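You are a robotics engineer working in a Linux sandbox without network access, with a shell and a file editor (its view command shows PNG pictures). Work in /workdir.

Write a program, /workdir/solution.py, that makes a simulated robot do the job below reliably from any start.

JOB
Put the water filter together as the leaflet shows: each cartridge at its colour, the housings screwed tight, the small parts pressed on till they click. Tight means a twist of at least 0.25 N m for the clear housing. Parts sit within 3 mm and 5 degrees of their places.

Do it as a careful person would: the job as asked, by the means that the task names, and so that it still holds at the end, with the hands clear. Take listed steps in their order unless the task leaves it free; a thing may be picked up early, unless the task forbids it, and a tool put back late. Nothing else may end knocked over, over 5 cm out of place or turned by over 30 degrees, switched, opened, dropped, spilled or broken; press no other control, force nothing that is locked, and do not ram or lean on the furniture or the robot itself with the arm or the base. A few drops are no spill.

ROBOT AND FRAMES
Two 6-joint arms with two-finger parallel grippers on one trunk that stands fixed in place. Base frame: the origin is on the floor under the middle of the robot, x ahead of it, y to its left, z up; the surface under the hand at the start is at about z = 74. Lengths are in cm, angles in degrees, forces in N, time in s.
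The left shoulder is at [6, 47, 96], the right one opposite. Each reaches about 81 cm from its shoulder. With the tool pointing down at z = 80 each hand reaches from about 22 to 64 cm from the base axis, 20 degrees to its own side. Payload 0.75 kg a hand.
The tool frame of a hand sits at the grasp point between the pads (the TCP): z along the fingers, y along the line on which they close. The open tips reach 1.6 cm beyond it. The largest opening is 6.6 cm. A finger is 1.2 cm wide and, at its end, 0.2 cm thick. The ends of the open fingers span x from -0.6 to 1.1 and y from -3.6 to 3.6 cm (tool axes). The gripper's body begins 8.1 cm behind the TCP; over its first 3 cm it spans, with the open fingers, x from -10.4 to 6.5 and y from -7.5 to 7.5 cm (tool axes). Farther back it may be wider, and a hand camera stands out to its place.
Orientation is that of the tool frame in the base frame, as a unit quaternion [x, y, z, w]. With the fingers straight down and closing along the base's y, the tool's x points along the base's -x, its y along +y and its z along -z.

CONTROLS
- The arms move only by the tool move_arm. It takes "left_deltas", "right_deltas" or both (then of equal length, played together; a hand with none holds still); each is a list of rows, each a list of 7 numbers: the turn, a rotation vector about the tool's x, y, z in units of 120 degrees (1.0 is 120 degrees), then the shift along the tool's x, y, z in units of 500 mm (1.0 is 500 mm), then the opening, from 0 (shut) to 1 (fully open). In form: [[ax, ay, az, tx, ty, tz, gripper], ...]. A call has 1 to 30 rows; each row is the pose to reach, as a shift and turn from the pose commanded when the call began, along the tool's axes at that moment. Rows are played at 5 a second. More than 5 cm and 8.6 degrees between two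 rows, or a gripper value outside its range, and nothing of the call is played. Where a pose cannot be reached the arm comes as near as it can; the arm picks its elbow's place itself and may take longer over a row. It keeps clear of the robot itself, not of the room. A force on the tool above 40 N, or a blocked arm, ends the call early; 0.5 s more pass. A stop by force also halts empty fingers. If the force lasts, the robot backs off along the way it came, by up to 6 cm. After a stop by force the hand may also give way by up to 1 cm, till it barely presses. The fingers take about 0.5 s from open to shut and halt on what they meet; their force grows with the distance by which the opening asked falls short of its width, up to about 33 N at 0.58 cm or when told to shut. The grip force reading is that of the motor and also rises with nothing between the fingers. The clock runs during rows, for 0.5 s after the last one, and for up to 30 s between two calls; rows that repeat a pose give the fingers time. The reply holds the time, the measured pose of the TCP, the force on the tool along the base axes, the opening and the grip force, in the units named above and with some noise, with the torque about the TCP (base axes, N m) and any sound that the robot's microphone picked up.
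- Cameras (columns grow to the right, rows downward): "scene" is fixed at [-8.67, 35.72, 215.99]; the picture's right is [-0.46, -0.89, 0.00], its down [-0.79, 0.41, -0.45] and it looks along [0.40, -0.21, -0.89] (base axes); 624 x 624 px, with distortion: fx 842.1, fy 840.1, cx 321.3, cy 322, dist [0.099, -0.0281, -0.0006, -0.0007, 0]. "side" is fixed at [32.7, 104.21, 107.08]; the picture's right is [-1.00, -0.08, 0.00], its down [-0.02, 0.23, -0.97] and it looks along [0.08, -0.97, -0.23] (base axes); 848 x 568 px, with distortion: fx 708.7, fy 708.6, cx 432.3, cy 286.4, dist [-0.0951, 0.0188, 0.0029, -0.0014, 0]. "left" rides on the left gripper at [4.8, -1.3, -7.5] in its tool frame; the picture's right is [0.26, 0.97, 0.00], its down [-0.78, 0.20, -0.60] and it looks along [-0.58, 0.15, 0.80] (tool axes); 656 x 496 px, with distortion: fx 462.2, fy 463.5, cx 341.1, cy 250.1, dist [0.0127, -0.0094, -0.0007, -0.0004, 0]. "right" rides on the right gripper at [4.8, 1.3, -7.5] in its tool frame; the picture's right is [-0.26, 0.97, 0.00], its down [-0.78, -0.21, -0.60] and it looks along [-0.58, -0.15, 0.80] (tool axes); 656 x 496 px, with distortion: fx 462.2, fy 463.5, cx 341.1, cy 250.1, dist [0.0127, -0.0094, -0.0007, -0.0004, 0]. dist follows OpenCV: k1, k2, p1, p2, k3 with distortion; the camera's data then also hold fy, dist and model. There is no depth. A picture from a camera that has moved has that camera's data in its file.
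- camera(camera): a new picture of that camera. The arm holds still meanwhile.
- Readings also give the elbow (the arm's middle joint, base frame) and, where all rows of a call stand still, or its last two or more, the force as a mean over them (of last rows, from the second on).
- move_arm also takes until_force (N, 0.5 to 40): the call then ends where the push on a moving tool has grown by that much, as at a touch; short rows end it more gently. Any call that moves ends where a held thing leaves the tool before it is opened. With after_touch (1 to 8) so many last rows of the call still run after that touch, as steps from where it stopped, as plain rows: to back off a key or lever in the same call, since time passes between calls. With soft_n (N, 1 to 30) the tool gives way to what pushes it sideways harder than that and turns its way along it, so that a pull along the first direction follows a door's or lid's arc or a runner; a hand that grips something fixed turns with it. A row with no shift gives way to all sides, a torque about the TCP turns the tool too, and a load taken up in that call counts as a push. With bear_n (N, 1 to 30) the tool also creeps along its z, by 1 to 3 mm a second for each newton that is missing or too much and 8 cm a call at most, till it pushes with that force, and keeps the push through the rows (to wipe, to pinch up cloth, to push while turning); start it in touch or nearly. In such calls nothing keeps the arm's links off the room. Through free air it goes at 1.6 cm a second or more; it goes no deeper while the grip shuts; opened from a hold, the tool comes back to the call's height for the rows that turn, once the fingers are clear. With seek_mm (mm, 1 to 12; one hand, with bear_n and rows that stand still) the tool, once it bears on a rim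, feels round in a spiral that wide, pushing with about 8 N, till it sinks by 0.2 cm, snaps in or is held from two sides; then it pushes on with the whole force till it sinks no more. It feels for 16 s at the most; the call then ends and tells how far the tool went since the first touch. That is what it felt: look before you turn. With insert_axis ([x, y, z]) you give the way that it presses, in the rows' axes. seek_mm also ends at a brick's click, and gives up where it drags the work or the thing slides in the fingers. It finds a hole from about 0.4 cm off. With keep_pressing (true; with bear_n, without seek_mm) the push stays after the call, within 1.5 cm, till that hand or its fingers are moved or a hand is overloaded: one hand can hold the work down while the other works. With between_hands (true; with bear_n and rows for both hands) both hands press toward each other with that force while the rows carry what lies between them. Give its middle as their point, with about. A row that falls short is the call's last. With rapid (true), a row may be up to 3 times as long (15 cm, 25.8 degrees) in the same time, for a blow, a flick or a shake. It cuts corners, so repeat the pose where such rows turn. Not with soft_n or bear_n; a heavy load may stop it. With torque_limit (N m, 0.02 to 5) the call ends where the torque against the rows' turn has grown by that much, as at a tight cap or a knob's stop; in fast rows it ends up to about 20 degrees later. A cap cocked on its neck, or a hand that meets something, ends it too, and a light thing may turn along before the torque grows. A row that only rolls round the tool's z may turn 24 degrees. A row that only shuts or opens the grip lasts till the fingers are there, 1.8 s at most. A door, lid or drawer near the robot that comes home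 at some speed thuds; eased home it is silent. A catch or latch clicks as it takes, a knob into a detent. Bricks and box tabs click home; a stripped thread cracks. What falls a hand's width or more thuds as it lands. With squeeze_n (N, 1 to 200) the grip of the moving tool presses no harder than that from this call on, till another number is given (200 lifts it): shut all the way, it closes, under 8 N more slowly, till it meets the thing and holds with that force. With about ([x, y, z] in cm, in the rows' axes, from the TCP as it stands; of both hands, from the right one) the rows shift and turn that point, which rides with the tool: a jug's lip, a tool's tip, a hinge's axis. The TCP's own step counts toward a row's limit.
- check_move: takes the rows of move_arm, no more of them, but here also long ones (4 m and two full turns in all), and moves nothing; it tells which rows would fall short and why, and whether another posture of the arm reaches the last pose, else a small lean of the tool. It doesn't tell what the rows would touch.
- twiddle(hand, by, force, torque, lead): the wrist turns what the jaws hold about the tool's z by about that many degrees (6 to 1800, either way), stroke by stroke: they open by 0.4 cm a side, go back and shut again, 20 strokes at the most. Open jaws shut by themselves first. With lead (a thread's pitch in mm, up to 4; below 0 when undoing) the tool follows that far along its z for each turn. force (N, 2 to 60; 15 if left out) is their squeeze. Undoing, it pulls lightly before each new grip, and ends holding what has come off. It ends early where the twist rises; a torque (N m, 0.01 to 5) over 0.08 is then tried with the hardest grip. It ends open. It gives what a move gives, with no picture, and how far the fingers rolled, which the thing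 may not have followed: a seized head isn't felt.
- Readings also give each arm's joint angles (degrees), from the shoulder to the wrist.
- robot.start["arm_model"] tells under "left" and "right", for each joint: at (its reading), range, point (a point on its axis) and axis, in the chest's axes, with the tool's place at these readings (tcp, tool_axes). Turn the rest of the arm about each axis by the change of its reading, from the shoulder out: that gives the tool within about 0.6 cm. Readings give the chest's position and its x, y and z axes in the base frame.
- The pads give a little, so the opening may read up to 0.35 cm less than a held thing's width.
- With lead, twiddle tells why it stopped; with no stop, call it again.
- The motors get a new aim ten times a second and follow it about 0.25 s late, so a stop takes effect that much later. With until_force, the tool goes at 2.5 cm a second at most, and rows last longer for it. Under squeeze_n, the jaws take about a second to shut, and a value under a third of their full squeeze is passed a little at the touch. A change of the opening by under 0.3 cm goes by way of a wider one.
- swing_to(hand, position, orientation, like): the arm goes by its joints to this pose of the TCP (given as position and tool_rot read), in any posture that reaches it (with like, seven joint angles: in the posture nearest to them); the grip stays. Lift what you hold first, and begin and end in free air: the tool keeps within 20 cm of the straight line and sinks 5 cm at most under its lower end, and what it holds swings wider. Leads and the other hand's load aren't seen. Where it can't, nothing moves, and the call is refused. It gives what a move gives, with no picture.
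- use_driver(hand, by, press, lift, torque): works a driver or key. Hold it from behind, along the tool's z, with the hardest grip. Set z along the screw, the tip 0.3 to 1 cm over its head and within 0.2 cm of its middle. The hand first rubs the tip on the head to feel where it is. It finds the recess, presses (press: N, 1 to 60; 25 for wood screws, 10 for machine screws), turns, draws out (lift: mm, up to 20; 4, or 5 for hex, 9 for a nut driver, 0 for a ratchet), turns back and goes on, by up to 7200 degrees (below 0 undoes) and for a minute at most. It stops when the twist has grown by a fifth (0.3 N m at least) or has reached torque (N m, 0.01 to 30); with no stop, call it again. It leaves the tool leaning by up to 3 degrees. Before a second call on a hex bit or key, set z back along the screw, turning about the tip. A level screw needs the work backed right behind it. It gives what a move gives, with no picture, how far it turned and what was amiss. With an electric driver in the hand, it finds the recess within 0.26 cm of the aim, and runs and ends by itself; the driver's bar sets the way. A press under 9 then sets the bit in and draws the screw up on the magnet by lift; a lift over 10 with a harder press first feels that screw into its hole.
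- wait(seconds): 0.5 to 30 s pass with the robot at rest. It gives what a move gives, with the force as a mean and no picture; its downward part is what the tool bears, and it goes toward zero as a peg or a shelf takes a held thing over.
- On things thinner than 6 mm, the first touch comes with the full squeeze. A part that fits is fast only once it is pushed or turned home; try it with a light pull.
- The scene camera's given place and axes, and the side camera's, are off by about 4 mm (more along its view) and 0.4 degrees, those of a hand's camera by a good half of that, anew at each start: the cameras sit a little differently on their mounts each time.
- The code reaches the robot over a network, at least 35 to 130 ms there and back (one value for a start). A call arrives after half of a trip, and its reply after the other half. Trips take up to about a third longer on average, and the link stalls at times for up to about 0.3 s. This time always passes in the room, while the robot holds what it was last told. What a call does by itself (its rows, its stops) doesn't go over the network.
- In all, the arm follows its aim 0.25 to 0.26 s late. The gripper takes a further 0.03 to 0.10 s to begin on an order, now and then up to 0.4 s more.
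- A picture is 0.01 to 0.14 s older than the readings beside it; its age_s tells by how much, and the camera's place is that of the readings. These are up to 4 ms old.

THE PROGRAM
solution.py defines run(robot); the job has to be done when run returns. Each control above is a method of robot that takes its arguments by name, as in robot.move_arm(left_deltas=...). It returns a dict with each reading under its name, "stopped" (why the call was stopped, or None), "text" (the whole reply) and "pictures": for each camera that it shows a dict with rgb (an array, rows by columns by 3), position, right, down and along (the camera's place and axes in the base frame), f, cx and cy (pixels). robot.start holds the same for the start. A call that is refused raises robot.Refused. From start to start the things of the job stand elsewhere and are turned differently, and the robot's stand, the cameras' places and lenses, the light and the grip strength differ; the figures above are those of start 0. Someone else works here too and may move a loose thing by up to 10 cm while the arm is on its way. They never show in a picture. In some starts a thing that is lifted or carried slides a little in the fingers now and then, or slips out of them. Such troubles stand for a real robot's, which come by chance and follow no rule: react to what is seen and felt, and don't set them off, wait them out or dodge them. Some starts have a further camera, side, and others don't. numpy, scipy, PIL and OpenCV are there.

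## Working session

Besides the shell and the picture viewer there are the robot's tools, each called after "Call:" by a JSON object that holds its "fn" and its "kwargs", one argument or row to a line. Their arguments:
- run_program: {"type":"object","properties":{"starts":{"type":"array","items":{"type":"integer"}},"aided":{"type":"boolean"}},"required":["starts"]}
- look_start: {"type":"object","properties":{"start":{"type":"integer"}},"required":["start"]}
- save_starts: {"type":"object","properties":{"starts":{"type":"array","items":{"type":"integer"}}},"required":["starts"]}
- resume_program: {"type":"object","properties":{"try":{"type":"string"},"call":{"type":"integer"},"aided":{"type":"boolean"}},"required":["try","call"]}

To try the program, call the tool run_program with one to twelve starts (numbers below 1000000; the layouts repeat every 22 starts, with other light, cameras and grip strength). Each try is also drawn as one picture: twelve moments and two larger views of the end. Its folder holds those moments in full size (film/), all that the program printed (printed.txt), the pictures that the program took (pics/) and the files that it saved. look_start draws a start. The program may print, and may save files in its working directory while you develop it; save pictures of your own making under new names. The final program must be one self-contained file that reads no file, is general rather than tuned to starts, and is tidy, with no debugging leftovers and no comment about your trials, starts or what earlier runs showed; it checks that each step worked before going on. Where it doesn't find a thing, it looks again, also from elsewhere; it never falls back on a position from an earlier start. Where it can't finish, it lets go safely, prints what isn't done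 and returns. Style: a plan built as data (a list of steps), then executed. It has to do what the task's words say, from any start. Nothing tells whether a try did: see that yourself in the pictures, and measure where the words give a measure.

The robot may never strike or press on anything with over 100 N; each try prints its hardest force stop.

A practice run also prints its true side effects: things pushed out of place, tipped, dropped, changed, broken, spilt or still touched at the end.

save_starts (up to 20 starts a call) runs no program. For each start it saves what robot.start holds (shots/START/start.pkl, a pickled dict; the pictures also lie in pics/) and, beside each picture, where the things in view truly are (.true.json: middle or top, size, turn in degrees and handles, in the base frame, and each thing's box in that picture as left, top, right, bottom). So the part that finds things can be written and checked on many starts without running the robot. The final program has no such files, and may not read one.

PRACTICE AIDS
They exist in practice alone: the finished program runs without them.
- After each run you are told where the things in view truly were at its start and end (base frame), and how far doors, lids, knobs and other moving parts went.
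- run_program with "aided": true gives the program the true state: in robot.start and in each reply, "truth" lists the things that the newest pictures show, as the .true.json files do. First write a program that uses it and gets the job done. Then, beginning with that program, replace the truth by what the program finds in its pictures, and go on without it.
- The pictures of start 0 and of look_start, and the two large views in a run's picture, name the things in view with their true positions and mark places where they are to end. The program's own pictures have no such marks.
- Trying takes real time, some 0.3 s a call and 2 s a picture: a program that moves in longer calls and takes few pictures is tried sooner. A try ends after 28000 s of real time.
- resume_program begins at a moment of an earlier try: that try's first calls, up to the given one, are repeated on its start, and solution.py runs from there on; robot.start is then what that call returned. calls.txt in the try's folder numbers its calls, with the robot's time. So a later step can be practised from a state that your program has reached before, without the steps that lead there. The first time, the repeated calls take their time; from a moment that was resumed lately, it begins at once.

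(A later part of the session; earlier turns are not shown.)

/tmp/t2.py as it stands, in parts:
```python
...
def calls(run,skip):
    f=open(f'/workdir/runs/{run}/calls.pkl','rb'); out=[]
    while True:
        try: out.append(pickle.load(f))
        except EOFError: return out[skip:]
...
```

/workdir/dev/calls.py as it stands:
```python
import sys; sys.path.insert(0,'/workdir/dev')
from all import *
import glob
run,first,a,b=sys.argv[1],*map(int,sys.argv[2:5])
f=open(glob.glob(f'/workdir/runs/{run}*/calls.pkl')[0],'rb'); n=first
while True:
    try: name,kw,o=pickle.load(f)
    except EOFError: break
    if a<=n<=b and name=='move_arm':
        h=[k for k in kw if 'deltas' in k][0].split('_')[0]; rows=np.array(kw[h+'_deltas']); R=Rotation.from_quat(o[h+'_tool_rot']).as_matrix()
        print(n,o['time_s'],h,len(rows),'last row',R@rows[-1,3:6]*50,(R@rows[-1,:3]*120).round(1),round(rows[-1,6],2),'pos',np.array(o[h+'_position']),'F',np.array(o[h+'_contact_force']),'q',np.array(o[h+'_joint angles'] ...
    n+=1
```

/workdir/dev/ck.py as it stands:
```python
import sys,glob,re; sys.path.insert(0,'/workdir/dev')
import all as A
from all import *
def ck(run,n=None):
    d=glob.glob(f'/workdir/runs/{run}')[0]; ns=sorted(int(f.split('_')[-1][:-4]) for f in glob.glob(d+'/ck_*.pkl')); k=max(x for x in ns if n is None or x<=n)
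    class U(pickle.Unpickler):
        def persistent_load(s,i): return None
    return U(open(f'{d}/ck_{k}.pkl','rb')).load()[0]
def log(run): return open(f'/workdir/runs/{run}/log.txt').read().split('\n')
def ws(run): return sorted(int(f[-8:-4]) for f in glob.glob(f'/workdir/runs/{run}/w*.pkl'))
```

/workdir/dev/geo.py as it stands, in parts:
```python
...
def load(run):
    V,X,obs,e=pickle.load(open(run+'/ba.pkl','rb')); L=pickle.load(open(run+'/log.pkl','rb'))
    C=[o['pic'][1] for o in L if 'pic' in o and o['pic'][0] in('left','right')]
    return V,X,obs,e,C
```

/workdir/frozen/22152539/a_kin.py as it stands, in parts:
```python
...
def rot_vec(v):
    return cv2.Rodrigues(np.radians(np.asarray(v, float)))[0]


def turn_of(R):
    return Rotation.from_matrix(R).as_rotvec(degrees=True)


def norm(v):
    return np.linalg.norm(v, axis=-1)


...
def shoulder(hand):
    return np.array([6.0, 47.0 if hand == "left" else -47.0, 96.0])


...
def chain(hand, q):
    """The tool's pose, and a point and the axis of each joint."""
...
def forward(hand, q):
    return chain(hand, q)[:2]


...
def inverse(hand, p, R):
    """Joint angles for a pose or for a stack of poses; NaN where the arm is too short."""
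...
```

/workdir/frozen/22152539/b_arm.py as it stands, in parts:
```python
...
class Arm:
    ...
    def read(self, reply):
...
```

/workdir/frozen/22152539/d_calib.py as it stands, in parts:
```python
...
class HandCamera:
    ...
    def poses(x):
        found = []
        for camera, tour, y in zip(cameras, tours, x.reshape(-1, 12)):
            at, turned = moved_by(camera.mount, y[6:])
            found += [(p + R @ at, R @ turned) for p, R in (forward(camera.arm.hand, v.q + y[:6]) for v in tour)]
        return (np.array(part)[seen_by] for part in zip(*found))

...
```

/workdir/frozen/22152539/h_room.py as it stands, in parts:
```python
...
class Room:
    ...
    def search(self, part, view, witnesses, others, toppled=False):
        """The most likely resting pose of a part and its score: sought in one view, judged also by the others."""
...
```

View /workdir/pics/s.png

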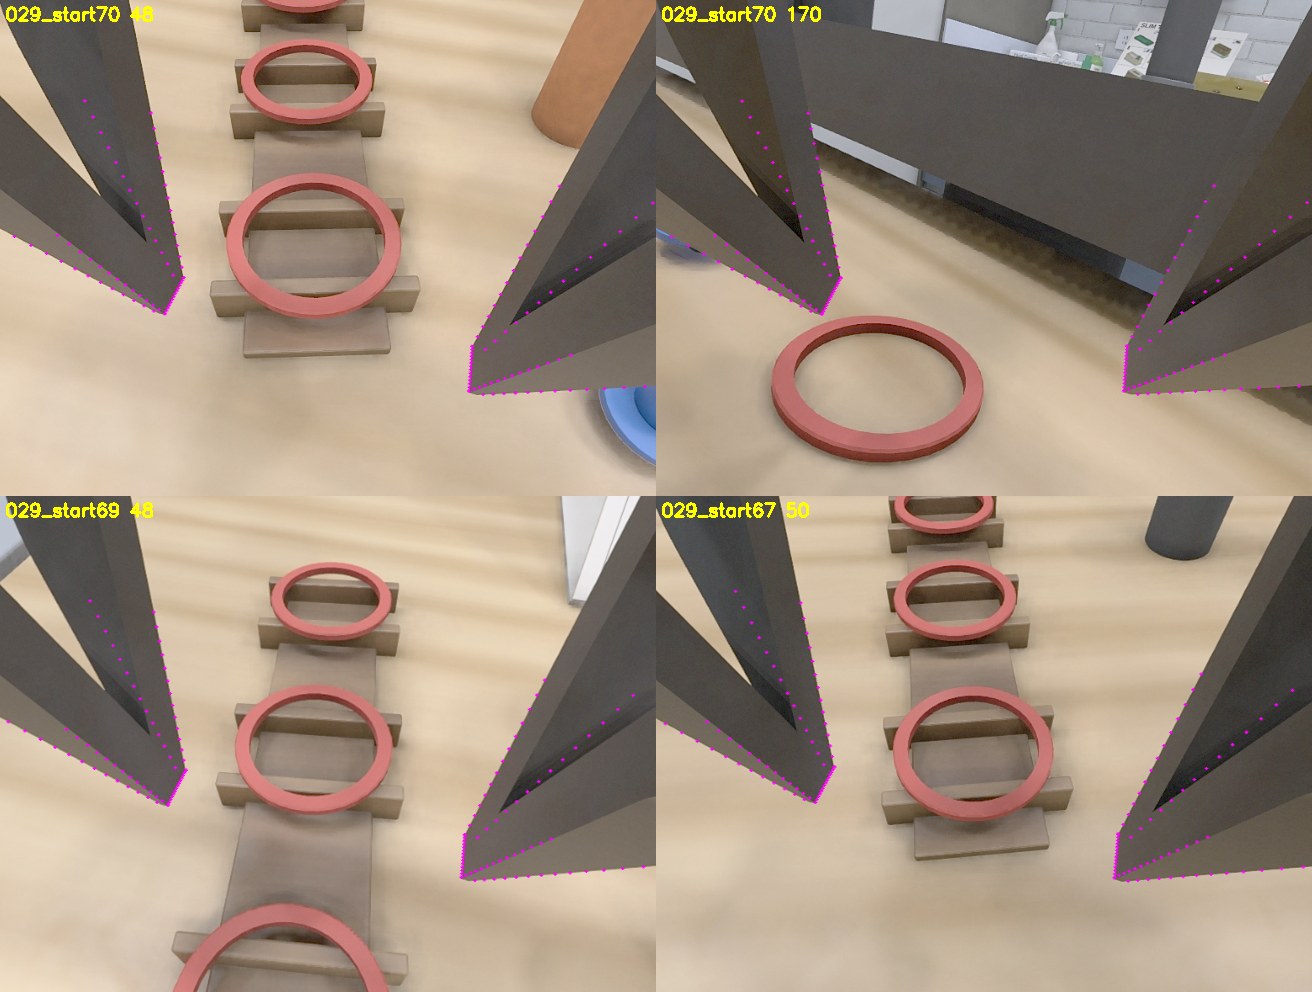

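```bash
cd /workdir && python dev/calls.py 029_start70 0 50 58; python dev/calls.py 029_start70 0 68 75; python dev/calls.py 029_start70 0 95 102; cat > /tmp/g1.py <<'E'
import re,glob,numpy as np
np.set_printoptions(precision=2,suppress=True,linewidth=200)
for f in sorted(glob.glob('/workdir/runs/02[89]_*/log.txt')):
    E={'left':[],'right':[]}
    for l in open(f):
        if ' pick ' in l: h='left' if ' left ' in l else 'right'
        m=re.search(r'at grasp \[(.*?)\]',l)
        if m: E[h].append([float(x) for x in m.group(1).split()])
    print(f.split('/')[-2],*[f"{h} n={len(e)} xy med/max {np.median(np.hypot(*np.array(e)[:,:2].T)):.2f} {np.hypot(*np.array(e)[:,:2].T).max():.2f} z med/max {np.median(np.abs(np.array(e)[:,2])):.2f} {np.abs(np.array(e)[:,2]).max():.2f} |" for h,e in E.items() if e])
E
python /tmp/g1.py
```

```text
50 80.3 left 1 last row [0. 0. 0.] [0. 0. 0.] 1.0 pos [48.55 42.78 80.9 ] F [ 4.4 -0.9 -1.8] q [  7.  28.   0. 100.  -3.  52.   1.]  
51 86.2 left 26 last row [-0.75  5.89  3.2 ] [ 30.8 -30.4 105.7] 1.0 pos [55.03 41.81 79.58] F [ 6.5 -2.4 -2.6] q [ 18.  54.   0.  63. -30.  86. 130.]  
53 87.3 left 2 last row [-0.25  0.26 -0.77] [-0.   0.1 -0.4] 1.0 pos [54.92 41.93 79.05] F [ 4.4 -1.6 -1.3] q [ 18.  54.   0.  64. -30.  84. 130.]  
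54 88.9 left 5 last row [-0.44  1.82 -2.58] [-0.   0.2  0.1] 1.0 pos [54.8  43.51 77.49] F [ 1.8 -0.2  1. ] q [ 16.  53.   0.  68. -31.  79. 131.]  
55 90.0 left 2 last row [-0.6  -0.21  0.  ] [0.9 0.6 0.5] 1.0 pos [54.29 43.3  77.33] F [0.9 0.1 0.3] q [ 16.  53.   0.  69. -31.  80. 132.]  
56 91.0 left 2 last row [-0.24  0.14  0.05] [0.4 0.3 0.5] 1.0 pos [53.91 43.46 77.4 ] F [-3.7  1.   0. ] q [ 16.  53.   0.  69. -31.  81. 132.]  
57 92.5 left 1 last row [0. 0. 0.] [0. 0. 0.] 0.0 pos [53.92 43.47 77.39] F [ 2.8 -1.8  4.8] q [ 16.  53.   0.  69. -31.  81. 132.]  
58 93.7 left 3 last row [-0.21  0.07 -1.13] [-0.1  1.4 -0.4] 0.0 pos [53.95 43.47 77.37] F [-5.6 -0.2 13. ] q [ 17.  54.   0.  68. -32.  81. 132.]  
68 117.9 left 21 last row [ 3.97 -4.27 -0.78] [-29.9 -20.7 -78.3] 1.0 pos [60.56 48.49 77.74] F [ 0.5 -0.3  0.9] q [ -12.   57.    0.   57.   31.   76. -108.]  
70 119.0 left 2 last row [ 0.51 -0.39  0.9 ] [ 0.3 -1.8  0. ] 1.0 pos [60.73 48.2  77.72] F [ 3.8  0.7 -0.1] q [ -12.   57.    0.   57.   32.   75. -108.]  
71 120.4 left 4 last row [ 0.2  -1.8  -2.45] [-0.1 -0.1 -0.3] 1.0 pos [61.22 46.49 76.03] F [1.7 0.3 1.1] q [ -10.   59.    0.   57.   32.   72. -109.]  
72 121.4 left 2 last row [-0.14  0.52  0.07] [ 0.2 -0.9  1. ] 1.0 pos [61.08 46.43 75.75] F [4.1 0.6 4.7] q [ -10.   58.    0.   60.   33.   70. -110.]  
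73 122.4 left 2 last row [-0.09  0.28  0.18] [ 0.6 -0.2  0.5] 1.0 pos [61.01 46.45 75.78] F [ 7.  -0.5  2.7] q [ -10.   58.    0.   61.   34.   68. -110.]  
74 123.9 left 1 last row [0. 0. 0.] [0. 0. 0.] 0.0 pos [60.97 46.5  75.79] F [ 1.3 -1.3  2.3] q [ -10.   57.    0.   61.   34.   68. -110.]  
75 125.5 left 5 last row [ 0.13 -0.43  3.12] [-0.4  0.4 -0.3] 0.0 pos [60.26 46.43 77.5 ] F [ 0.1  0.4 -2.8] q [ -10.   56.    0.   61.   33.   72. -108.]  
95 163.3 left 17 last row [ 5.4  -1.79 -1.74] [-14.2 -20.6 -49.6] 1.0 pos [68.58 50.94 77.58] F [-5.9 -0.9  1.2] q [-14.  62.   0.  51.  41.  58. -87.]  
97 164.5 left 2 last row [ 0.57 -0.12  0.89] [ 0.3 -1.3  0.2] 1.0 pos [69.04 51.11 78.03] F [-3.7 -0.9  0.2] q [-14.  62.   0.  50.  41.  58. -87.]  
98 166.1 left 5 last row [ 0.59 -2.11 -4.16] [-0.4  1.6 -0.3] 1.0 pos [70.3  49.71 75.67] F [-6.5 -0.3  8.5] q [-12.  67.   0.  44.  40.  58. -85.]  
99 167.1 left 2 last row [-0.01  0.51  2.17] [ 0.7 -2.2 -0.1] 1.0 pos [69.9  49.53 75.69] F [ 4.   0.2 -0.2] q [-12.  66.   0.  47.  41.  56. -88.]  
100 168.1 left 2 last row [-0.37  0.1   0.19] [ 0.2 -0.1 -0.1] 1.0 pos [69.39 49.45 75.67] F [8.1 1.7 0. ] q [-12.  64.   0.  50.  42.  55. -89.]  
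101 173.6 left 1 last row [0. 0. 0.] [0. 0. 0.] 0.0 pos [69.34 49.54 75.73] F [ 5.   1.5 -2. ] q [-12.  64.   0.  50.  42.  55. -89.]  
102 175.0 left 4 last row [-0.47 -0.46 -1.86] [-0.4  1.8  0.1] 0.0 pos [69.35 49.53 75.71] F [-6.8 -1.1  6.3] q [-12.  64.   0.  50.  42.  55. -89.]  
028_start44 left n=12 xy med/max 0.11 0.15 z med/max 0.06 0.16 | right n=10 xy med/max 0.07 0.13 z med/max 0.05 0.12 |
028_start46 left n=9 xy med/max 0.11 0.15 z med/max 0.10 0.28 | right n=2 xy med/max 0.07 0.08 z med/max 0.06 0.08 |
028_start50 left n=25 xy med/max 0.07 0.12 z med/max 0.05 0.12 | right n=11 xy med/max 0.10 0.13 z med/max 0.08 0.17 |
028_start51 left n=5 xy med/max 0.06 0.08 z med/max 0.00 0.19 | right n=23 xy med/max 0.09 0.32 z med/max 0.07 0.17 |
028_start52 left n=16 xy med/max 0.07 0.20 z med/max 0.07 0.11 | right n=12 xy med/max 0.12 0.15 z med/max 0.06 0.18 |
028_start53 left n=1 xy med/max 0.09 0.09 z med/max 0.13 0.13 | right n=6 xy med/max 0.05 0.11 z med/max 0.06 0.10 |
028_start54 left n=19 xy med/max 0.09 0.14 z med/max 0.05 0.15 | right n=11 xy med/max 0.07 0.15 z med/max 0.06 0.21 |
028_start57 left n=11 xy med/max 0.07 0.20 z med/max 0.07 0.18 | right n=12 xy med/max 0.11 0.15 z med/max 0.06 0.11 |
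028_start59 left n=12 xy med/max 0.10 0.16 z med/max 0.05 0.12 | right n=10 xy med/max 0.12 0.17 z med/max 0.06 0.10 |
028_start61 left n=14 xy med/max 0.10 0.14 z med/max 0.04 0.10 | right n=6 xy med/max 0.09 0.13 z med/max 0.07 0.16 |
029_start67 left n=14 xy med/max 0.10 0.16 z med/max 0.07 0.16 | right n=9 xy med/max 0.08 0.27 z med/max 0.05 0.11 |
029_start68 left n=13 xy med/max 0.08 0.13 z med/max 0.06 0.11 | right n=10 xy med/max 0.10 0.20 z med/max 0.05 0.12 |
029_start69 left n=12 xy med/max 0.09 0.16 z med/max 0.06 0.13 | right n=9 xy med/max 0.13 0.22 z med/max 0.05 0.29 |
029_start70 left n=5 xy med/max 0.40 0.49 z med/max 0.42 0.49 |
029_start71 left n=10 xy med/max 0.09 0.14 z med/max 0.04 0.11 | right n=4 xy med/max 0.05 0.13 z med/max 0.06 0.13 |
029_start77 left n=19 xy med/max 0.12 0.43 z med/max 0.06 0.31 | right n=3 xy med/max 0.04 0.06 z med/max 0.02 0.12 |
029_start78 left n=17 xy med/max 0.10 0.14 z med/max 0.07 0.35 | right n=4 xy med/max 0.14 0.22 z med/max 0.05 0.08 |
029_start80 left n=6 xy med/max 0.09 0.12 z med/max 0.04 0.13 | right n=17 xy med/max 0.11 0.18 z med/max 0.05 0.11 |
029_start82 left n=10 xy med/max 0.12 0.14 z med/max 0.05 0.19 | right n=7 xy med/max 0.10 0.40 z med/max 0.07 0.22 |
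029_start85 left n=16 xy med/max 0.07 0.15 z med/max 0.05 0.10 | right n=3 xy med/max 0.10 0.14 z med/max 0.11 0.13 |
```

```bash
cd /workdir && cat > dev/lag.py <<'E'
# aim against reading, per joint, for the calls of a run
from ck import *
def records(run):
    f=open(glob.glob(f'/workdir/runs/{run}/calls.pkl')[0],'rb'); _,_,st=pickle.load(f)
    rob=types.SimpleNamespace(start=st); arms={h:Arm(rob,h) for h in HANDS}; cmd={h:None for h in HANDS}; n=0; out=[]
    while True:
        try: name,kw,o=pickle.load(f)
        except EOFError: return out
        n+=1
        if name=='swing_to':
            h=kw['hand']; cmd[h]=(np.array(kw['position']),Rotation.from_quat(kw['orientation']).as_matrix()); arms[h].read(o)
        if name=='move_arm':
            h=[k for k in kw if 'deltas' in k][0].split('_')[0]; a=arms[h]; q0=a.q.copy(); a.read(o)
            if o['stopped'] or 'out of reach' in o['text'] or cmd[h] is None: cmd[h]=None; continue
            p0,R0=cmd[h]; rows=np.array(kw[h+'_deltas']); poses=[(p0+R0@r[3:6]*50,R0@rot_vec(r[:3]*120)) for r in rows]; cmd[h]=poses[-1]
            aims=np.array([inverse(h,p0,R0)]+[inverse(h,*p) for p in poses])
            out.append(dict(n=n,h=h,aims=aims,q=a.q.copy(),q0=q0,grip=rows[-1,6],z=o[h+'_position'][2],F=a.force,out=norm((chain(h,a.q)[2][3]-shoulder(h))[:2])))
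if __name__=='__main__':
    for run in sys.argv[1:]:
        rec=records(run)
        for h in HANDS:
            r=[x for x in rec if x['h']==h and x['z']>83 and len(x['aims'])>3]
            if len(r)<6: continue
            txt=''
            for j in range(6):
                way=[];lag=[];out=[]
                for x in r:
                    a=x['aims'][:,j]; k=np.flatnonzero(np.abs(a-a[-1])>1.5)
                    if len(k) and np.all(np.diff(a[k[-1]:])*np.sign(a[-1]-a[k[-1]])>=-0.05): way.append(np.sign(a[-1]-a[k[-1]])); lag.append(x['q'][j]-a[-1]); out.append(x['out'])
                way,lag,out=map(np.array,(way,lag,out))
                sag=np.array([0*out,0.0265*out,0.35+0*out,0*out,0.004*out,0*out])[j]; sl=np.array([.17+0*out,.2+.0125*out,.32+0*out,.13+0*out,.12+0*out,.08+0*out])[j]
                Am=np.c_[-way*sl,np.ones(len(way))]; c=np.linalg.lstsq(Am,lag-sag,rcond=None)[0]; txt+=f' | {c[0]:4.1f} {c[1]:5.2f} {np.std(lag-sag-Am@c):.2f}'
            print(run[4:],h[0],f'{len(r):3d}',txt)
E
dev/py dev/lag.py $(ls runs | grep -E '^02[89]_')
```

```text
start44 l 198  |  1.0  0.02 0.24 |  1.1 -0.10 0.43 |  1.0 -0.10 0.73 |  1.0 -0.18 0.39 |  2.4 -0.02 0.46 |  7.1 -0.30 0.81
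start44 r 286  |  0.5 -0.05 0.21 |  1.2 -0.18 0.51 |  1.4  0.37 0.64 |  0.8 -0.17 0.42 |  2.1 -0.33 0.39 |  4.1  0.01 0.66
start46 l 123  |  0.7  0.09 0.27 |  0.9  0.10 0.54 |  0.8 -0.33 0.92 |  1.6 -0.00 0.38 |  1.5  0.13 0.54 |  1.2  0.10 0.42
start46 r  22  |  0.5 -0.08 0.20 |  1.1 -0.22 0.48 |  1.6  0.14 0.71 |  1.3  0.01 0.19 |  2.4 -0.06 0.36 |  0.1 -0.08 0.27
start50 l 272  |  0.9 -0.08 0.18 |  1.1 -0.32 0.45 |  1.5  0.16 0.55 |  0.2 -0.17 0.37 |  2.8 -0.21 0.39 |  5.9 -0.34 0.58
start50 r 254  |  0.7  0.23 0.21 |  1.1  0.20 0.42 |  1.3 -0.10 0.42 |  2.3  0.31 0.42 |  1.6 -0.03 0.34 |  3.2 -0.33 0.30
start51 l  15  |  1.0  0.05 0.30 |  1.2 -0.40 0.31 |  2.1  0.62 0.39 |  2.7 -0.04 0.20 |  2.0 -0.25 0.26 |  1.4 -0.02 0.46
start51 r 464  |  0.8 -0.07 0.19 |  1.1 -0.17 0.41 |  0.8  0.05 0.56 |  1.1 -0.14 0.41 |  1.5 -0.18 0.36 |  4.9 -0.29 0.63
start52 l 269  |  0.9 -0.04 0.16 |  1.1 -0.06 0.38 |  1.1 -0.17 0.51 |  1.1 -0.17 0.31 |  1.6 -0.06 0.33 |  7.6 -0.41 0.62
start52 r 212  |  0.1 -0.16 0.13 |  1.2 -0.23 0.42 |  1.8  0.63 0.45 |  1.6 -0.35 0.52 |  1.8 -0.22 0.32 |  2.5  0.24 0.50
start53 l  25  |  0.9  0.14 0.23 |  1.1 -0.19 0.43 |  1.7  0.38 0.49 |  3.5  0.02 0.36 |  1.4 -0.19 0.44 |  5.1  0.01 0.41
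start53 r  25  |  0.7 -0.08 0.23 |  0.9 -0.21 0.37 |  1.4  0.03 0.70 |  1.4 -0.12 0.25 |  1.3 -0.06 0.47 |  3.1 -0.13 0.38
start54 l 282  |  0.7 -0.08 0.16 |  1.1 -0.11 0.28 |  1.2  0.01 0.40 |  1.1 -0.13 0.31 |  2.0 -0.10 0.31 |  6.7 -0.39 0.56
start54 r 186  |  0.5 -0.16 0.17 |  1.0  0.10 0.55 |  1.0 -0.34 0.44 |  1.6  0.39 0.43 |  1.2 -0.20 0.29 |  3.4 -0.42 0.34
start57 l 207  |  0.6 -0.11 0.19 |  1.2 -0.23 0.42 |  1.3  0.19 0.74 |  1.4 -0.10 0.28 |  2.2 -0.21 0.47 |  5.2 -0.17 0.51
start57 r 296  |  0.6 -0.14 0.27 |  1.1  0.06 0.50 |  0.9 -0.20 0.61 |  1.7  0.05 0.36 |  1.8 -0.06 0.39 |  4.1 -0.26 0.61
start59 l 196  |  0.7 -0.04 0.20 |  1.1 -0.06 0.29 |  1.1 -0.06 0.34 |  1.5 -0.06 0.31 |  2.0 -0.05 0.31 |  5.0 -0.26 0.50
start59 r 218  |  0.6 -0.17 0.24 |  1.2 -0.04 0.29 |  1.2  0.05 0.47 |  0.8 -0.02 0.35 |  2.1 -0.22 0.30 |  3.7 -0.18 0.37
start61 l 271  |  1.1 -0.11 0.20 |  1.1 -0.17 0.35 |  1.2  0.09 0.57 |  1.0 -0.12 0.31 |  2.6 -0.19 0.39 |  5.3 -0.27 0.49
start61 r 122  |  0.4  0.10 0.18 |  1.2  0.26 0.49 |  1.6  0.25 0.54 |  1.8 -0.10 0.43 |  2.8 -0.35 0.38 |  3.5  0.32 0.46
start67 l 207  |  0.7 -0.10 0.20 |  1.1 -0.12 0.37 |  1.4  0.03 0.50 |  0.8 -0.12 0.35 |  2.9 -0.12 0.36 |  4.9 -0.27 0.52
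start67 r 163  |  0.5 -0.01 0.20 |  1.1 -0.22 0.37 |  1.3  0.06 0.52 |  0.9 -0.00 0.38 |  2.2 -0.11 0.33 |  2.6 -0.17 0.54
start68 l 229  |  0.6 -0.09 0.18 |  1.1 -0.09 0.29 |  1.3  0.04 0.45 |  1.4 -0.09 0.30 |  2.2 -0.13 0.33 |  4.6 -0.16 0.48
start68 r 160  |  0.7 -0.16 0.23 |  1.0 -0.44 0.39 |  1.7  0.44 0.60 |  1.4 -0.10 0.35 |  2.7 -0.24 0.36 |  4.4 -0.28 0.56
start69 l 197  |  1.2  0.03 0.25 |  1.1 -0.15 0.43 |  1.6  0.13 0.78 |  0.6 -0.20 0.34 |  2.9 -0.19 0.50 |  4.6 -0.15 0.46
start69 r 147  |  0.6 -0.10 0.21 |  1.0 -0.39 0.45 |  1.6 -0.14 1.13 |  0.7 -0.43 0.69 |  2.0  0.05 0.77 |  4.5 -0.01 0.98
start70 l   6  | -0.6 -0.08 0.12 |  1.4 -0.09 0.22 |  3.3  0.33 0.32 |  1.4  0.04 0.29 |  3.7 -0.20 0.20 |  1.6 -0.03 0.41
start70 r  10  |  1.0 -0.14 0.21 |  1.0 -0.07 0.19 |  2.1  0.04 0.48 |  2.1  0.02 0.22 |  3.8 -0.03 0.31 |  1.3 -0.13 0.37
start71 l 241  |  0.7 -0.10 0.25 |  1.2 -0.16 0.38 |  1.5  0.21 0.66 |  1.4 -0.15 0.36 |  1.9 -0.21 0.43 |  3.1 -0.08 0.40
start71 r 106  |  1.0 -0.13 0.18 |  1.1 -0.23 0.40 |  1.0  0.08 0.44 |  1.1 -0.21 0.33 |  2.1 -0.15 0.35 |  6.3 -0.34 0.59
start77 l 295  |  0.8 -0.09 0.22 |  1.2 -0.17 0.40 |  1.4  0.16 0.59 |  0.4 -0.18 0.38 |  2.5 -0.24 0.40 |  4.4 -0.22 0.54
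start77 r  31  | -0.6  0.23 0.30 |  1.0 -0.19 0.23 |  1.9  0.25 0.37 |  1.7 -0.06 0.23 |  1.1 -0.14 0.32 |  0.5  0.12 0.42
start78 l 306  |  1.0 -0.10 0.23 |  1.1 -0.13 0.40 |  0.9 -0.03 0.53 |  0.8 -0.18 0.43 |  1.8 -0.14 0.39 |  5.0 -0.20 0.55
start78 r  30  | -0.3 -0.01 0.25 |  1.2 -0.32 0.37 |  1.9  0.35 0.64 |  0.9  0.01 0.19 |  2.8 -0.19 0.32 |  1.1 -0.12 0.29
start80 l  32  | -0.1 -0.01 0.25 |  1.0 -0.36 0.49 |  1.6  0.48 0.85 |  2.2  0.02 0.25 |  1.9 -0.23 0.46 |  1.3 -0.05 0.43
start80 r 287  |  0.7 -0.06 0.19 |  1.1 -0.25 0.49 |  1.7  0.19 0.78 |  0.9 -0.19 0.38 |  2.9 -0.21 0.47 |  3.8 -0.27 0.50
start82 l 129  |  0.4  0.07 0.19 |  1.0 -0.05 0.34 |  1.1 -0.11 0.66 |  2.2  0.03 0.26 |  1.8 -0.03 0.34 |  2.2  0.03 0.32
start82 r  65  | -0.1 -0.05 0.19 |  1.2 -0.28 0.44 |  1.5  0.19 0.65 |  1.5 -0.09 0.37 |  1.9 -0.10 0.43 |  2.9  0.14 0.48
start85 l 279  |  1.2 -0.08 0.21 |  1.1 -0.20 0.38 |  1.2  0.01 0.44 |  0.6 -0.20 0.32 |  2.7 -0.14 0.33 |  5.9 -0.28 0.53
start85 r  51  |  0.2  0.04 0.16 |  1.0 -0.30 0.35 |  1.1  0.27 0.44 |  1.7 -0.17 0.24 |  1.1 -0.15 0.31 |  2.1 -0.01 0.24
```

```bash
cd /workdir && cat > /tmp/l2.py <<'E'
from lag import *
run=sys.argv[1]; rec=records(run)
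for x in rec:
    if x['h']==sys.argv[2] and any(int(a)<=x['n']<=int(b) for a,b in zip(sys.argv[3::2],sys.argv[4::2])): print(x['n'],'daim',x['aims'][-1]-x['aims'][0],'dq',x['q']-x['q0'],'q-aim',x['q']-x['aims'][-1],'out',round(x['out']))
E
dev/py /tmp/l2.py 029_start70 left 43 57 64 74 91 101 165 176; echo; dev/py /tmp/l2.py 029_start85 left 41 58
```

```text
41 daim [ 40.93  69.66 -72.8    5.24  -7.29 -20.18] dq [ 40.58  69.66 -73.43   5.6   -6.38 -20.5 ] q-aim [ 0.21  1.25 -0.78 -0.08  0.87  0.16] out 58
43 daim [ 12.2   -2.97   2.86 -13.11   0.72  65.24] dq [ 12.02  -1.6    3.27 -12.89   0.17  64.8 ] q-aim [ 0.02  2.62 -0.36  0.14  0.32 -0.28] out 57
45 daim [ 27.29 -21.33  48.32   8.05 -17.29 -44.63] dq [ 27.36 -22.04  48.54   7.92 -17.36 -44.2 ] q-aim [ 0.09  1.92 -0.14  0.01  0.25  0.14] out 45
48 daim [0. 0. 0. 0. 0. 0.] dq [-0.02 -0.03  0.09  0.09 -0.09  0.  ] q-aim [ 0.07  1.89 -0.04  0.1   0.16  0.14] out 45
49 daim [ 17.19  29.47 -43.52 -33.34  38.32 133.08] dq [ 17.02  29.43 -42.64 -33.2   37.87 133.1 ] q-aim [-0.1   1.85  0.83  0.24 -0.28  0.17] out 57
51 daim [-0.58  1.74  1.73 -0.46 -1.67  0.46] dq [-0.31  0.27  1.02 -0.3  -1.16  0.5 ] q-aim [0.18 0.38 0.12 0.4  0.23 0.21] out 57
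52 daim [-1.71  0.08  4.64 -0.74 -4.76  1.34] dq [-1.66  0.18  4.37 -0.73 -4.73  1.  ] q-aim [ 0.22  0.48 -0.15  0.41  0.26 -0.13] out 56
53 daim [-0.03  0.05  0.09 -0.14  0.04  0.03] dq [-0.15  0.05  0.2  -0.08 -0.23  0.  ] q-aim [ 0.1   0.48 -0.04  0.47 -0.01 -0.16] out 56
54 daim [0. 0. 0. 0. 0. 0.] dq [ 0.01  0.02  0.13 -0.19  0.02  0.  ] q-aim [ 0.11  0.5   0.1   0.28  0.01 -0.16] out 55
55 daim [ 0.07 -5.77  0.86  0.22  2.63 -2.04] dq [-0.03 -4.09  0.94  0.    2.33 -1.5 ] q-aim [ 0.01  2.18  0.17  0.07 -0.29  0.38] out 55
57 daim [ -75.88   -1.1     8.37   81.84  -56.05 -206.14] dq [ -76.15   -3.19    9.1    82.08  -55.51 -207.2 ] q-aim [-0.27  0.08  0.9   0.31  0.25 -0.68] out 53
58 daim [0. 0. 0. 0. 0. 0.] dq [ 0.02  0.04 -0.05 -0.49 -0.03  0.6 ] q-aim [-0.25  0.12  0.85 -0.19  0.22 -0.08] out 53
```

```bash
cd /workdir && grep -H "out of reach\|short by" runs/02[89]*/log.txt | grep -v TROUBLE | cut -c1-330; cat > /tmp/l3.py <<'E'
from lag import *
f=open('/workdir/runs/029_start70/calls.pkl','rb'); n=0
while True:
    name,kw,o=pickle.load(f)
    if n in(15,17,19): print(n,name,len(kw.get('left_deltas',[])),o['text'],list(o))
    n+=1
    if n>19: break
for x in records('029_start70'):
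    if x['h']=='left': print(x['n'],x['aims'][-1],x['q'])
E
dev/py /tmp/l3.py
```

```text
runs/029_start70/log.txt:   [17 t=20.6] left hand out of reach, approached as far as the arm can: row 9 (row 9: the arm is stretched; short by 1.2 cm and 2.0 degrees)
15 move_arm 7 time_s: 18.1
left_position: [45.75, 40.71, 96.29]
left_tool_rot: [0.562, 0.789, -0.141, 0.202]
left_contact_force: [4.0, 1.3, -0.1]
left_torque: [0.04, 0.06, -0.06]
left_opening: 6.6
left_finger_force: 0.1
left_joint angles: [-4.2, 5.7, 0.0, 106.7, 31.0, 63.1, -88.3]
left_elbow: [15.06, 47.72, 125.14]
right_position: [8.83, -20.2, 100.48]
right_tool_rot: [-0.666, 0.745, -0.007, -0.009]
right_contact_force: [0.0, 2.1, 0.3]
right_torque: [-0.1, -0.01, -0.01]
right_opening: 6.59
right_finger_force: 0.1
right_joint angles: [83.9, -14.9, 0.0, 116.6, 0.1, 79.7, 0.2]
right_elbow: [5.65, -48.81, 126.46]
left joints allow a turn about the tool's z of: [80.0, -260.0]
chest position: [0.02, 0.01, 96.01]
chest axes: [[1.0, 0.0, 0.0], [0.0, 1.0, 0.0], [0.0, 0.0, 1.0]] ['stopped', 'text', 'time_s', 'left_position', 'left_tool_rot', 'left_contact_force', 'left_torque', 'left_opening', 'left_finger_force', 'left_joint angles', 'left_elbow', 'right_position', 'right_tool_rot', 'right_contact_force', 'right_torque', 'right_opening', 'right_finger_force', 'right_joint angles', 'right_elbow', "left joints allow a turn about the tool's z of", 'chest position', 'chest axes', 'pictures']
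17 move_arm 10 time_s: 20.6
left_position: [48.3, 22.99, 115.27]
left_tool_rot: [0.629, 0.765, 0.138, 0.031]
left_contact_force: [-2.0, 1.5, -0.2]
left_torque: [-0.04, -0.06, 0.01]
left_opening: 6.6
left_finger_force: 0.1
left_joint angles: [35.9, 37.8, 0.0, 14.4, -18.5, 121.9, -53.6]
left_elbow: [24.82, 33.21, 116.35]
left hand out of reach, approached as far as the arm can: row 9 (row 9: the arm is stretched; short by 1.2 cm and 2.0 degrees)
right_position: [8.83, -20.21, 100.47]
right_tool_rot: [-0.666, 0.745, -0.007, -0.009]
right_contact_force: [0.3, 1.0, 0.4]
right_torque: [-0.05, 0.01, -0.03]
right_opening: 6.59
right_finger_force: 0.1
right_joint angles: [83.9, -14.9, 0.0, 116.6, 0.1, 79.7, 0.2]
right_elbow: [5.8, -48.9, 126.66]
left joints allow a turn about the tool's z of: [120.0, -230.0]
chest position: [0.02, 0.01, 96.01]
chest axes: [[1.0, 0.0, 0.0], [0.0, 1.0, 0.0], [0.0, 0.0, 1.0]] ['stopped', 'text', 'time_s', 'left_position', 'left_tool_rot', 'left_contact_force', 'left_torque', 'left_opening', 'left_finger_force', 'left_joint angles', 'left_elbow', 'left hand out of reach, approached as far as the arm can', 'right_position', 'right_tool_rot', 'right_contact_force', 'right_torque', 'right_opening', 'right_finger_force', 'right_joint angles', 'right_elbow', "left joints allow a turn about the tool's z of", 'chest position', 'chest axes', 'pictures']
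19 move_arm 14 time_s: 24.1
left_position: [45.81, 20.57, 94.37]
left_tool_rot: [0.158, 0.943, -0.277, 0.099]
left_contact_force: [4.8, -2.0, -0.4]
left_torque: [0.06, 0.02, -0.05]
left_opening: 6.6
left_finger_force: 0.1
left_joint angles: [22.1, 15.2, 0.0, 99.5, 37.2, 51.9, -17.0]
left_elbow: [18.73, 42.07, 123.24]
right_position: [8.83, -20.22, 100.48]
right_tool_rot: [-0.666, 0.745, -0.007, -0.009]
right_contact_force: [0.8, 1.5, 0.2]
right_torque: [0.01, 0.03, -0.01]
right_opening: 6.59
right_finger_force: 0.1
right_joint angles: [83.9, -14.9, 0.0, 116.6, 0.1, 79.7, 0.2]
right_elbow: [5.8, -48.9, 126.66]
left joints allow a turn about the tool's z of: [150.0, -190.0]
chest position: [0.02, 0.01, 96.01]
chest axes: [[1.0, 0.0, 0.0], [0.0, 1.0, 0.0], [0.0, 0.0, 1.0]] ['stopped', 'text', 'time_s', 'left_position', 'left_tool_rot', 'left_contact_force', 'left_torque', 'left_opening', 'left_finger_force', 'left_joint angles', 'left_elbow', 'right_position', 'right_tool_rot', 'right_contact_force', 'right_torque', 'right_opening', 'right_finger_force', 'right_joint angles', 'right_elbow', "left joints allow a turn about the tool's z of", 'chest position', 'chest axes', 'pictures']
5 [-31.09 -17.46 126.63  -7.53  44.43  16.25] [-30.88 -16.2  126.8   -7.49  44.44  16.9 ]
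7 [-68.43   1.19  81.61  17.37  93.25 -38.03] [-68.62   0.96  83.31  17.29  92.83 -38.1 ]
9 [-60.44  13.79  95.88  22.42  46.09 -81.67] [-60.48  14.2   95.42  22.2   46.65 -81.4 ]
11 [-46.69  35.66  45.25   6.8   92.94 -30.38] [-46.56  35.57  47.     6.62  92.42 -30.6 ]
13 [-27.16  27.79  67.66   3.05  64.35  64.51] [-27.19  30.15  67.4    3.3   64.72  64.1 ]
15 [  4.35   3.83 107.63 -31.78  62.48  88.94] [  4.2    5.63 106.72 -31.    63.15  88.3 ]
```

```bash
cd /workdir && sed -i "s/ or 'out of reach' in o\['text'\]//" dev/lag.py && cat > /tmp/l3.py <<'E'
from lag import *
for x in records('029_start70'):
    if x['h']=='left' and x['n']<80:
        a=forward('left',x['aims'][-1]); b=forward('left',x['q']); print(x['n'],x['aims'][-1],x['q']-x['aims'][-1],'tool frame',a[1].T@(b[0]-a[0]),turn_of(a[1].T@b[1]))
E
dev/py /tmp/l3.py
```

```text
5 [-31.09 -17.46 126.63  -7.53  44.43  16.25] [0.21 1.26 0.17 0.03 0.   0.65] tool frame [0.44 0.12 0.74] [0.16 1.41 0.36]
7 [-68.43   1.19  81.61  17.37  93.25 -38.03] [-0.19 -0.23  1.7  -0.08 -0.42 -0.07] tool frame [ 0.54 -0.02  0.66] [-0.52  0.76  0.55]
9 [-60.44  13.79  95.88  22.42  46.09 -81.67] [-0.04  0.41 -0.46 -0.21  0.55  0.27] tool frame [ 0.08 -0.    0.14] [-0.47  0.23  0.15]
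11 [-46.69  35.66  45.25   6.8   92.94 -30.38] [ 0.13 -0.09  1.75 -0.18 -0.52 -0.22] tool frame [0.36 0.17 0.84] [-0.44  1.06 -0.15]
13 [-27.16  27.79  67.66   3.05  64.35  64.51] [-0.03  2.36 -0.26  0.25  0.37 -0.41] tool frame [ 0.26 -0.69  2.06] [ 2.15  1.22 -0.17]
15 [  4.35   3.83 107.63 -31.78  62.48  88.94] [-0.15  1.79 -0.91  0.78  0.67 -0.64] tool frame [0.43 0.16 0.75] [ 1.47  0.94 -0.56]
17 [-37.63  36.47  13.94  20.92 122.66  51.41] [ 1.69  1.28  0.43 -2.43 -0.76  2.19] tool frame [-0.22  0.6   1.64] [ 1.95 -0.42  2.36]
19 [-23.36  12.16  99.76 -35.76  50.08  13.77] [ 1.27  2.93 -0.23 -1.44  1.88  3.23] tool frame [0.82 1.46 1.47] [0.8  3.27 0.03]
21 [-84.17 -17.24 116.5    0.13  79.46  -0.08] [ 1.27 -1.83  2.59 -1.33 -0.62  2.78] tool frame [1.09 0.12 0.48] [1.28 0.1  1.25]
43 [-47.16  49.8   48.53   9.63  69.47 -25.34] [ 0.47 -0.69  4.37 -1.63 -2.03  2.14] tool frame [1.47 0.27 1.46] [0.8 2.2 1.6]
45 [-34.82  45.51  53.94  -3.8   68.59  40.78] [ 0.43  2.09  2.15 -1.59 -0.96  2.42] tool frame [ 1.32 -0.93  3.01] [3.11 1.55 1.09]
47 [ -7.21  24.42 101.58   4.02  51.95  -3.94] [ 0.54  4.02 -1.57 -1.31  0.48  2.84] tool frame [ 0.21 -0.08  2.35] [0.99 3.   1.61]
50 [ -7.21  24.42 101.58   4.02  51.95  -3.94] [ 0.54  4.02 -1.57 -1.31  0.48  2.84] tool frame [ 0.21 -0.08  2.35] [0.99 3.   1.61]
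51 [ -18.26   49.72   63.8    30.49   86.5  -131.84] [ 0.58  3.81 -1.08 -0.58 -0.84  2.04] tool frame [1.4  0.25 2.71] [-1.94 -0.5   2.9 ]
53 [ -18.11   49.72   65.42   30.73   84.86 -132.17] [ 0.44  3.76 -1.51 -0.52 -0.54  2.07] tool frame [1.38 0.18 2.41] [-1.73 -0.46  2.8 ]
54 [ -16.32   50.6    69.16   31.57   80.22 -133.14] [ 0.27  2.38 -1.21 -0.5  -1.06  2.04] tool frame [ 1.07 -0.1   1.41] [-0.51  0.48  2.33]
55 [ -16.88   50.54   69.78   31.76   81.16 -134.12] [ 0.33  2.44 -1.08 -0.46 -1.6   1.92] tool frame [ 1.2  -0.18  1.51] [-0.26  0.71  2.27]
56 [ -16.84   50.49   70.02   31.83   81.65 -134.55] [ 0.31  2.58 -1.31 -0.54 -0.92  2.15] tool frame [ 1.14 -0.06  1.5 ] [-0.74  0.35  2.47]
57 [ -16.84   50.49   70.02   31.83   81.65 -134.55] [ 0.32  2.57 -1.29 -0.54 -1.    2.25] tool frame [ 1.14 -0.08  1.51] [-0.7   0.39  2.57]
58 [ -16.71   52.06   69.44   31.54   81.56 -133.71] [ 0.11  1.41 -1.29 -0.06 -0.3   1.51] tool frame [ 0.57 -0.31  0.54] [0.04 0.18 1.48]
59 [ -16.71   52.06   69.44   31.54   81.56 -133.71] [ 0.14  1.59 -1.41  0.06 -0.3   3.11] tool frame [ 0.59 -0.35  0.64] [0.05 0.06 3.1 ]
60 [ -18.79   49.63   63.73   30.36   88.03 -132.32] [ 0.36  4.09 -1.34 -0.16 -0.69  2.22] tool frame [1.54 0.17 2.66] [-1.62 -0.95  3.31]
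61 [-85.52 -17.48 117.62   4.02  80.41   1.04] [ 1.91 -2.16  2.52 -0.92 -0.16  3.46] tool frame [1.31 0.45 0.4 ] [0.95 0.27 1.42]
62 [-85.52 -17.48 117.62   4.02  80.41   1.04] [ 1.93 -2.16  2.54 -1.01 -0.14  3.46] tool frame [1.33 0.42 0.41] [1.04 0.3  1.39]
64 [-3.79 39.32 76.6   4.24 64.64 -1.74] [ 0.36  2.94 -1.18 -0.96  0.58  2.34] tool frame [ 0.27 -0.12  2.06] [0.9  2.37 1.68]
67 [-3.79 39.32 76.6   4.24 64.64 -1.74] [ 0.34  2.98 -1.23 -0.93  0.51  2.34] tool frame [ 0.22 -0.13  2.06] [0.88 2.28 1.71]
68 [ 12.45  52.68  61.96 -31.86  72.98 108.34] [-0.24  4.66 -5.14  0.47  2.57  0.06] tool frame [0.85 0.35 1.78] [ 2.29 -0.31  0.64]
70 [ 11.97  51.45  62.48 -32.17  71.82 108.54] [-0.06  5.9  -5.64  0.58  3.25 -0.04] tool frame [ 1.41 -0.04  2.53] [ 3.52 -0.54  0.04]
71 [ 10.12  54.02  62.53 -33.08  68.78 108.87] [-0.1   4.8  -5.29  0.88  2.9  -0.27] tool frame [1.07 0.12 1.85] [ 2.65 -0.1   0.36]
72 [ 10.68  52.85  64.75 -33.58  66.9  109.67] [-0.48  5.24 -5.16  0.17  2.65  0.63] tool frame [0.75 0.02 2.44] [ 2.86 -0.77  1.07]
73 [ 10.82  52.04  65.8  -33.22  66.09 109.46] [-0.63  5.46 -5.14 -0.28  2.52  1.04] tool frame [0.58 0.01 2.71] [ 2.88 -1.15  1.32]
74 [ 10.82  52.04  65.8  -33.22  66.09 109.46] [-0.61  5.18 -4.64 -0.27  2.11  0.74] tool frame [ 0.62 -0.02  2.67] [ 2.67 -1.01  0.89]
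75 [ 10.4   48.96  65.5  -32.73  69.35 107.24] [-0.11  6.63 -4.49  0.12  2.71  0.36] tool frame [ 1.79 -0.61  3.59] [ 4.5  -0.88 -0.6 ]
77 [-44.92  32.71 104.26 -34.01  60.21 131.39] [0.91 0.5  0.76 0.01 0.94 2.61] tool frame [ 0.39 -0.93  0.27] [ 1.22 -1.1   1.23]
```

```bash
cd /workdir && grep -n "TROUBLE" runs/029_start82/log.txt | cut -c1-150; awk '/checkpoint.*end cap/{f=1} f' runs/029_start82/log.txt | cut -c1-200 | head -90
```

```text
152: 344 TROUBLE the arm was stopped
195: 432 TROUBLE the arm was stopped
213: 481 TROUBLE the fingers did not close well on the blue end cap
244: 574 TROUBLE the blue end cap had to be sought
248: 597 TROUBLE the blue end cap had to be sought
252: 620 TROUBLE the blue end cap had to be sought
255: 625 TROUBLE no hand can bring the blue end cap there
258: 648 TROUBLE the blue end cap had to be sought
262: 671 TROUBLE the blue end cap had to be sought
265: 676 TROUBLE no hand can bring the blue end cap there
268: 699 TROUBLE the blue end cap had to be sought
== checkpoint 383 t=625.6 real=982 ('end cap', 'blue', (-12.0, 2.5), 0) mem=322 cpu=66
 383 pick blue end cap [33.75 16.60 73.93] left 1.95 41 200 0.56 True
 388 base [0.15 0.09 -0.02] -0.22 0.81
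 390 locate blue end cap [-0.03 -0.17 -0.01] [0.00 0.00 0.00] 0.71 0.72 1.00
 394 locate blue end cap [-0.04 -0.03 0.08] [0.00 -0.00 -0.00] 0.70 0.79 1.00
 398 at grasp [-0.03 0.13 -0.03] [0.21 0.20 0.03] [1.80 -1.10 -2.80]
 399 closed 1.67 1.74 [-0.02 0.07 -0.02] [0.00 0.16 -0.05]
 401 in hand [0.13 -0.00 -0.02] [-0.00 -0.00 0.00] 0.60 1
 401 next stop 0.25 [61.15 2.81 84.48] True
 404 in hand [0.01 0.01 0.00] [-0.00 -0.00 0.00] 0.63 1
 408 offer [0.00 0.00 0.00] [0.07 -0.04 0.11] 0.85 [-2.30 1.70 0.80]
 410 press 6 [-0.04 0.03 0.01] [1.20 0.10 10.50] 
 411 in hand [0.01 -0.00 -0.04] [-0.00 -0.00 0.00] 0.53 1
 411 home? [-0.07 0.05 0.02] [0.01 -0.00 1.00]
 418 base [0.01 -0.00 0.01] 0.10 0.80
 418 seated blue end cap [-0.03 -0.06 -0.01] [0.08 0.07 0.00] 0.89 0.75
== checkpoint 418 t=681.9 real=1071 ('end cap', 'blue', (-3.5, 2.5), 0) mem=322 cpu=71
 418 pick blue end cap [54.58 31.65 73.93] left 1.95 55 50 3.75 True
 420 locate blue end cap [0.25 0.09 -0.02] [-0.00 0.00 0.00] 0.69 0.74 1.00
 424 locate blue end cap [-0.01 0.01 0.04] [-0.00 0.00 -0.00] 0.78 0.61 1.00
 428 at grasp [0.07 -0.07 0.19] [0.13 -0.20 0.15] [0.90 -1.30 0.60]
 429 closed 1.67 1.74 [0.16 -0.16 0.20] [0.10 -0.15 -0.29]
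 431 in hand [-0.09 0.01 0.18] [0.00 0.00 -0.00] 0.58 1
 431 next stop 0.91 [60.67 -5.71 84.48] True
   [432 t=705.3] stopped in row 15 (left hand): the held thing left the tool; the commanded pose is now the measured one
 432 TROUBLE the arm was stopped
 438 found blue end cap 0.71 ([51.01 16.41 75.98] [0.21 0.78 -0.59] -105.00)
 438 found blue end cap 0.00 None
 438 pick blue end cap [51.01 16.41 75.98] left 1.00 125 0 17.76 False
 442 locate blue end cap [0.05 -0.06 0.02] [0.31 -0.40 -6.69] 0.74 0.81 1.00
 446 locate blue end cap [-0.03 0.02 0.07] [-0.54 -1.95 1.45] 0.63 0.66 1.00
 450 at grasp [-0.10 0.09 -0.05] [-0.02 0.09 -0.25] [1.20 -1.10 -2.10]
 451 closed 3.25 3.40 [-0.03 0.06 -0.09] [0.03 0.17 0.06]
 453 in hand [-0.13 -0.05 0.24] [-1.57 3.75 -2.12] 0.52 1
 453 next stop 10.75 [31.11 -4.76 75.98] False
 456 in hand [0.06 -0.02 -0.19] [-0.00 -0.00 -0.00] 0.47 1
 459 set down [0.13 -0.03 -0.06] [3.00 -3.60 8.20]
 462 pick blue end cap [31.24 -4.79 75.98] right 1.95 90 20 5.77 True
 467 base [-0.13 -0.04 0.03] 0.14 0.77
 471 locate blue end cap [-0.25 0.00 0.06] [1.05 0.98 -3.09] 0.67 0.68 1.00
 475 locate blue end cap [-0.04 0.03 -0.02] [-1.66 -1.51 1.07] 0.66 0.53 1.00
 480 at grasp [-0.34 0.22 -0.07] [0.17 0.19 0.36] [1.40 -1.20 8.60]
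 481 closed 0.00 1.74 [-0.35 0.42 0.21] [0.63 0.26 0.30]
 481 TROUBLE the fingers did not close well on the blue end cap
 486     weak blue end cap 0.00
 486 found blue end cap 0.65 ([28.31 -2.92 74.24] [-0.14 0.54 0.83] 105.00)
 486 found blue end cap 0.00 None
 486 pick blue end cap [28.31 -2.92 74.24] right 1.95 34 350 0.23 True
 490 any slant 0.69
 490 locate blue end cap [0.09 1.58 1.83] [-16.41 -120.92 112.98] 0.69 0.63 1.00
 491 pick blue end cap [28.40 -1.33 76.07] right 1.95 90 330 8.19 True
 494 locate blue end cap [0.01 -0.02 -0.06] [-0.57 -0.41 -0.41] 0.76 0.60 1.00
 499 locate blue end cap [0.03 0.00 -0.02] [0.05 0.63 0.57] 0.74 0.56 1.00
 504 at grasp [-0.35 -0.06 -0.22] [-0.48 0.54 -0.03] [0.40 -1.20 12.80]
 505 closed 1.75 1.74 [-0.56 0.12 -0.03] [-0.10 0.58 0.53]
 509 in hand [-1.29 0.02 2.34] [0.02 -8.18 -0.26] 0.18 2
 509 next stop 0.39 [60.53 -5.74 84.51] True
 515 in hand [0.05 0.05 0.05] [-0.00 0.00 0.00] 0.24 2
 521 offer [0.00 0.00 0.00] [-0.20 0.56 0.90] 0.85 [-4.80 -0.90 7.50]
 526 in hand [0.92 -0.11 -0.11] [-0.18 -8.22 0.79] 0.27 2
 526 next stop 0.34 [60.53 -5.74 84.51] True
 531 in hand [0.16 -0.09 -0.23] [0.66 -17.75 -1.41] 0.29 2
 531 next stop 0.29 [60.53 -5.74 84.51] True
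 536 in hand [0.02 0.03 -0.88] [0.77 -4.80 -1.28] 0.59 2
 536 next stop 0.20 [60.53 -5.74 84.51] True
 539 in hand [0.01 0.01 -0.03] [0.00 0.00 -0.00] 0.63 1
 545 offer [0.00 0.00 0.00] [0.11 0.11 0.14] 0.85 [0.40 0.60 1.20]
 547 press 6 [0.00 -0.07 0.00] [-0.30 -0.50 9.70] 
 548 in hand [0.02 0.01 -0.05] [-0.00 -0.00 -0.00] 0.49 1
 548 home? [-0.05 -0.07 0.02] [0.01 -0.00 1.00]
 555 base [-0.00 -0.00 -0.01] 0.02 0.77
 555 seated blue end cap [0.08 -0.07 -0.01] [-0.18 0.13 -0.00] 0.87 0.81
== checkpoint 555 t=895.9 real=1392 ('end cap', 'blue', (5.0, 2.5), 0) mem=322 cpu=107
 574 found blue end cap 0.32 ([50.50 -34.47 76.21] [0.00 0.00 -1.00] 180.00)
 574 TROUBLE the blue end cap had to be sought
 579     weak blue end cap 0.05
 579 found blue end cap 0.00 None
 597 found blue end cap 0.24 ([55.72 -26.51 77.92] [0.56 0.00 0.83] 0.00)
 597 TROUBLE the blue end cap had to be sought
 602     weak blue end cap 0.00
 602 found blue end cap 0.00 None
 620 found blue end cap 0.31 ([49.33 -34.63 76.21] [0.00 0.00 -1.00] 180.00)
 620 TROUBLE the blue end cap had to be sought
 625     weak blue end cap 0.37
 625 pick blue end cap [49.33 -34.63 76.21] left 1.95 0 0 inf False
 625 TROUBLE no hand can bring the blue end cap there
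 630 found blue end cap 0.00 None
 648 found blue end cap 0.31 ([38.35 -19.65 74.24] [0.40 -0.40 0.83] -45.00)
 648 TROUBLE the blue end cap had to be sought
 653     weak blue end cap 0.01
```

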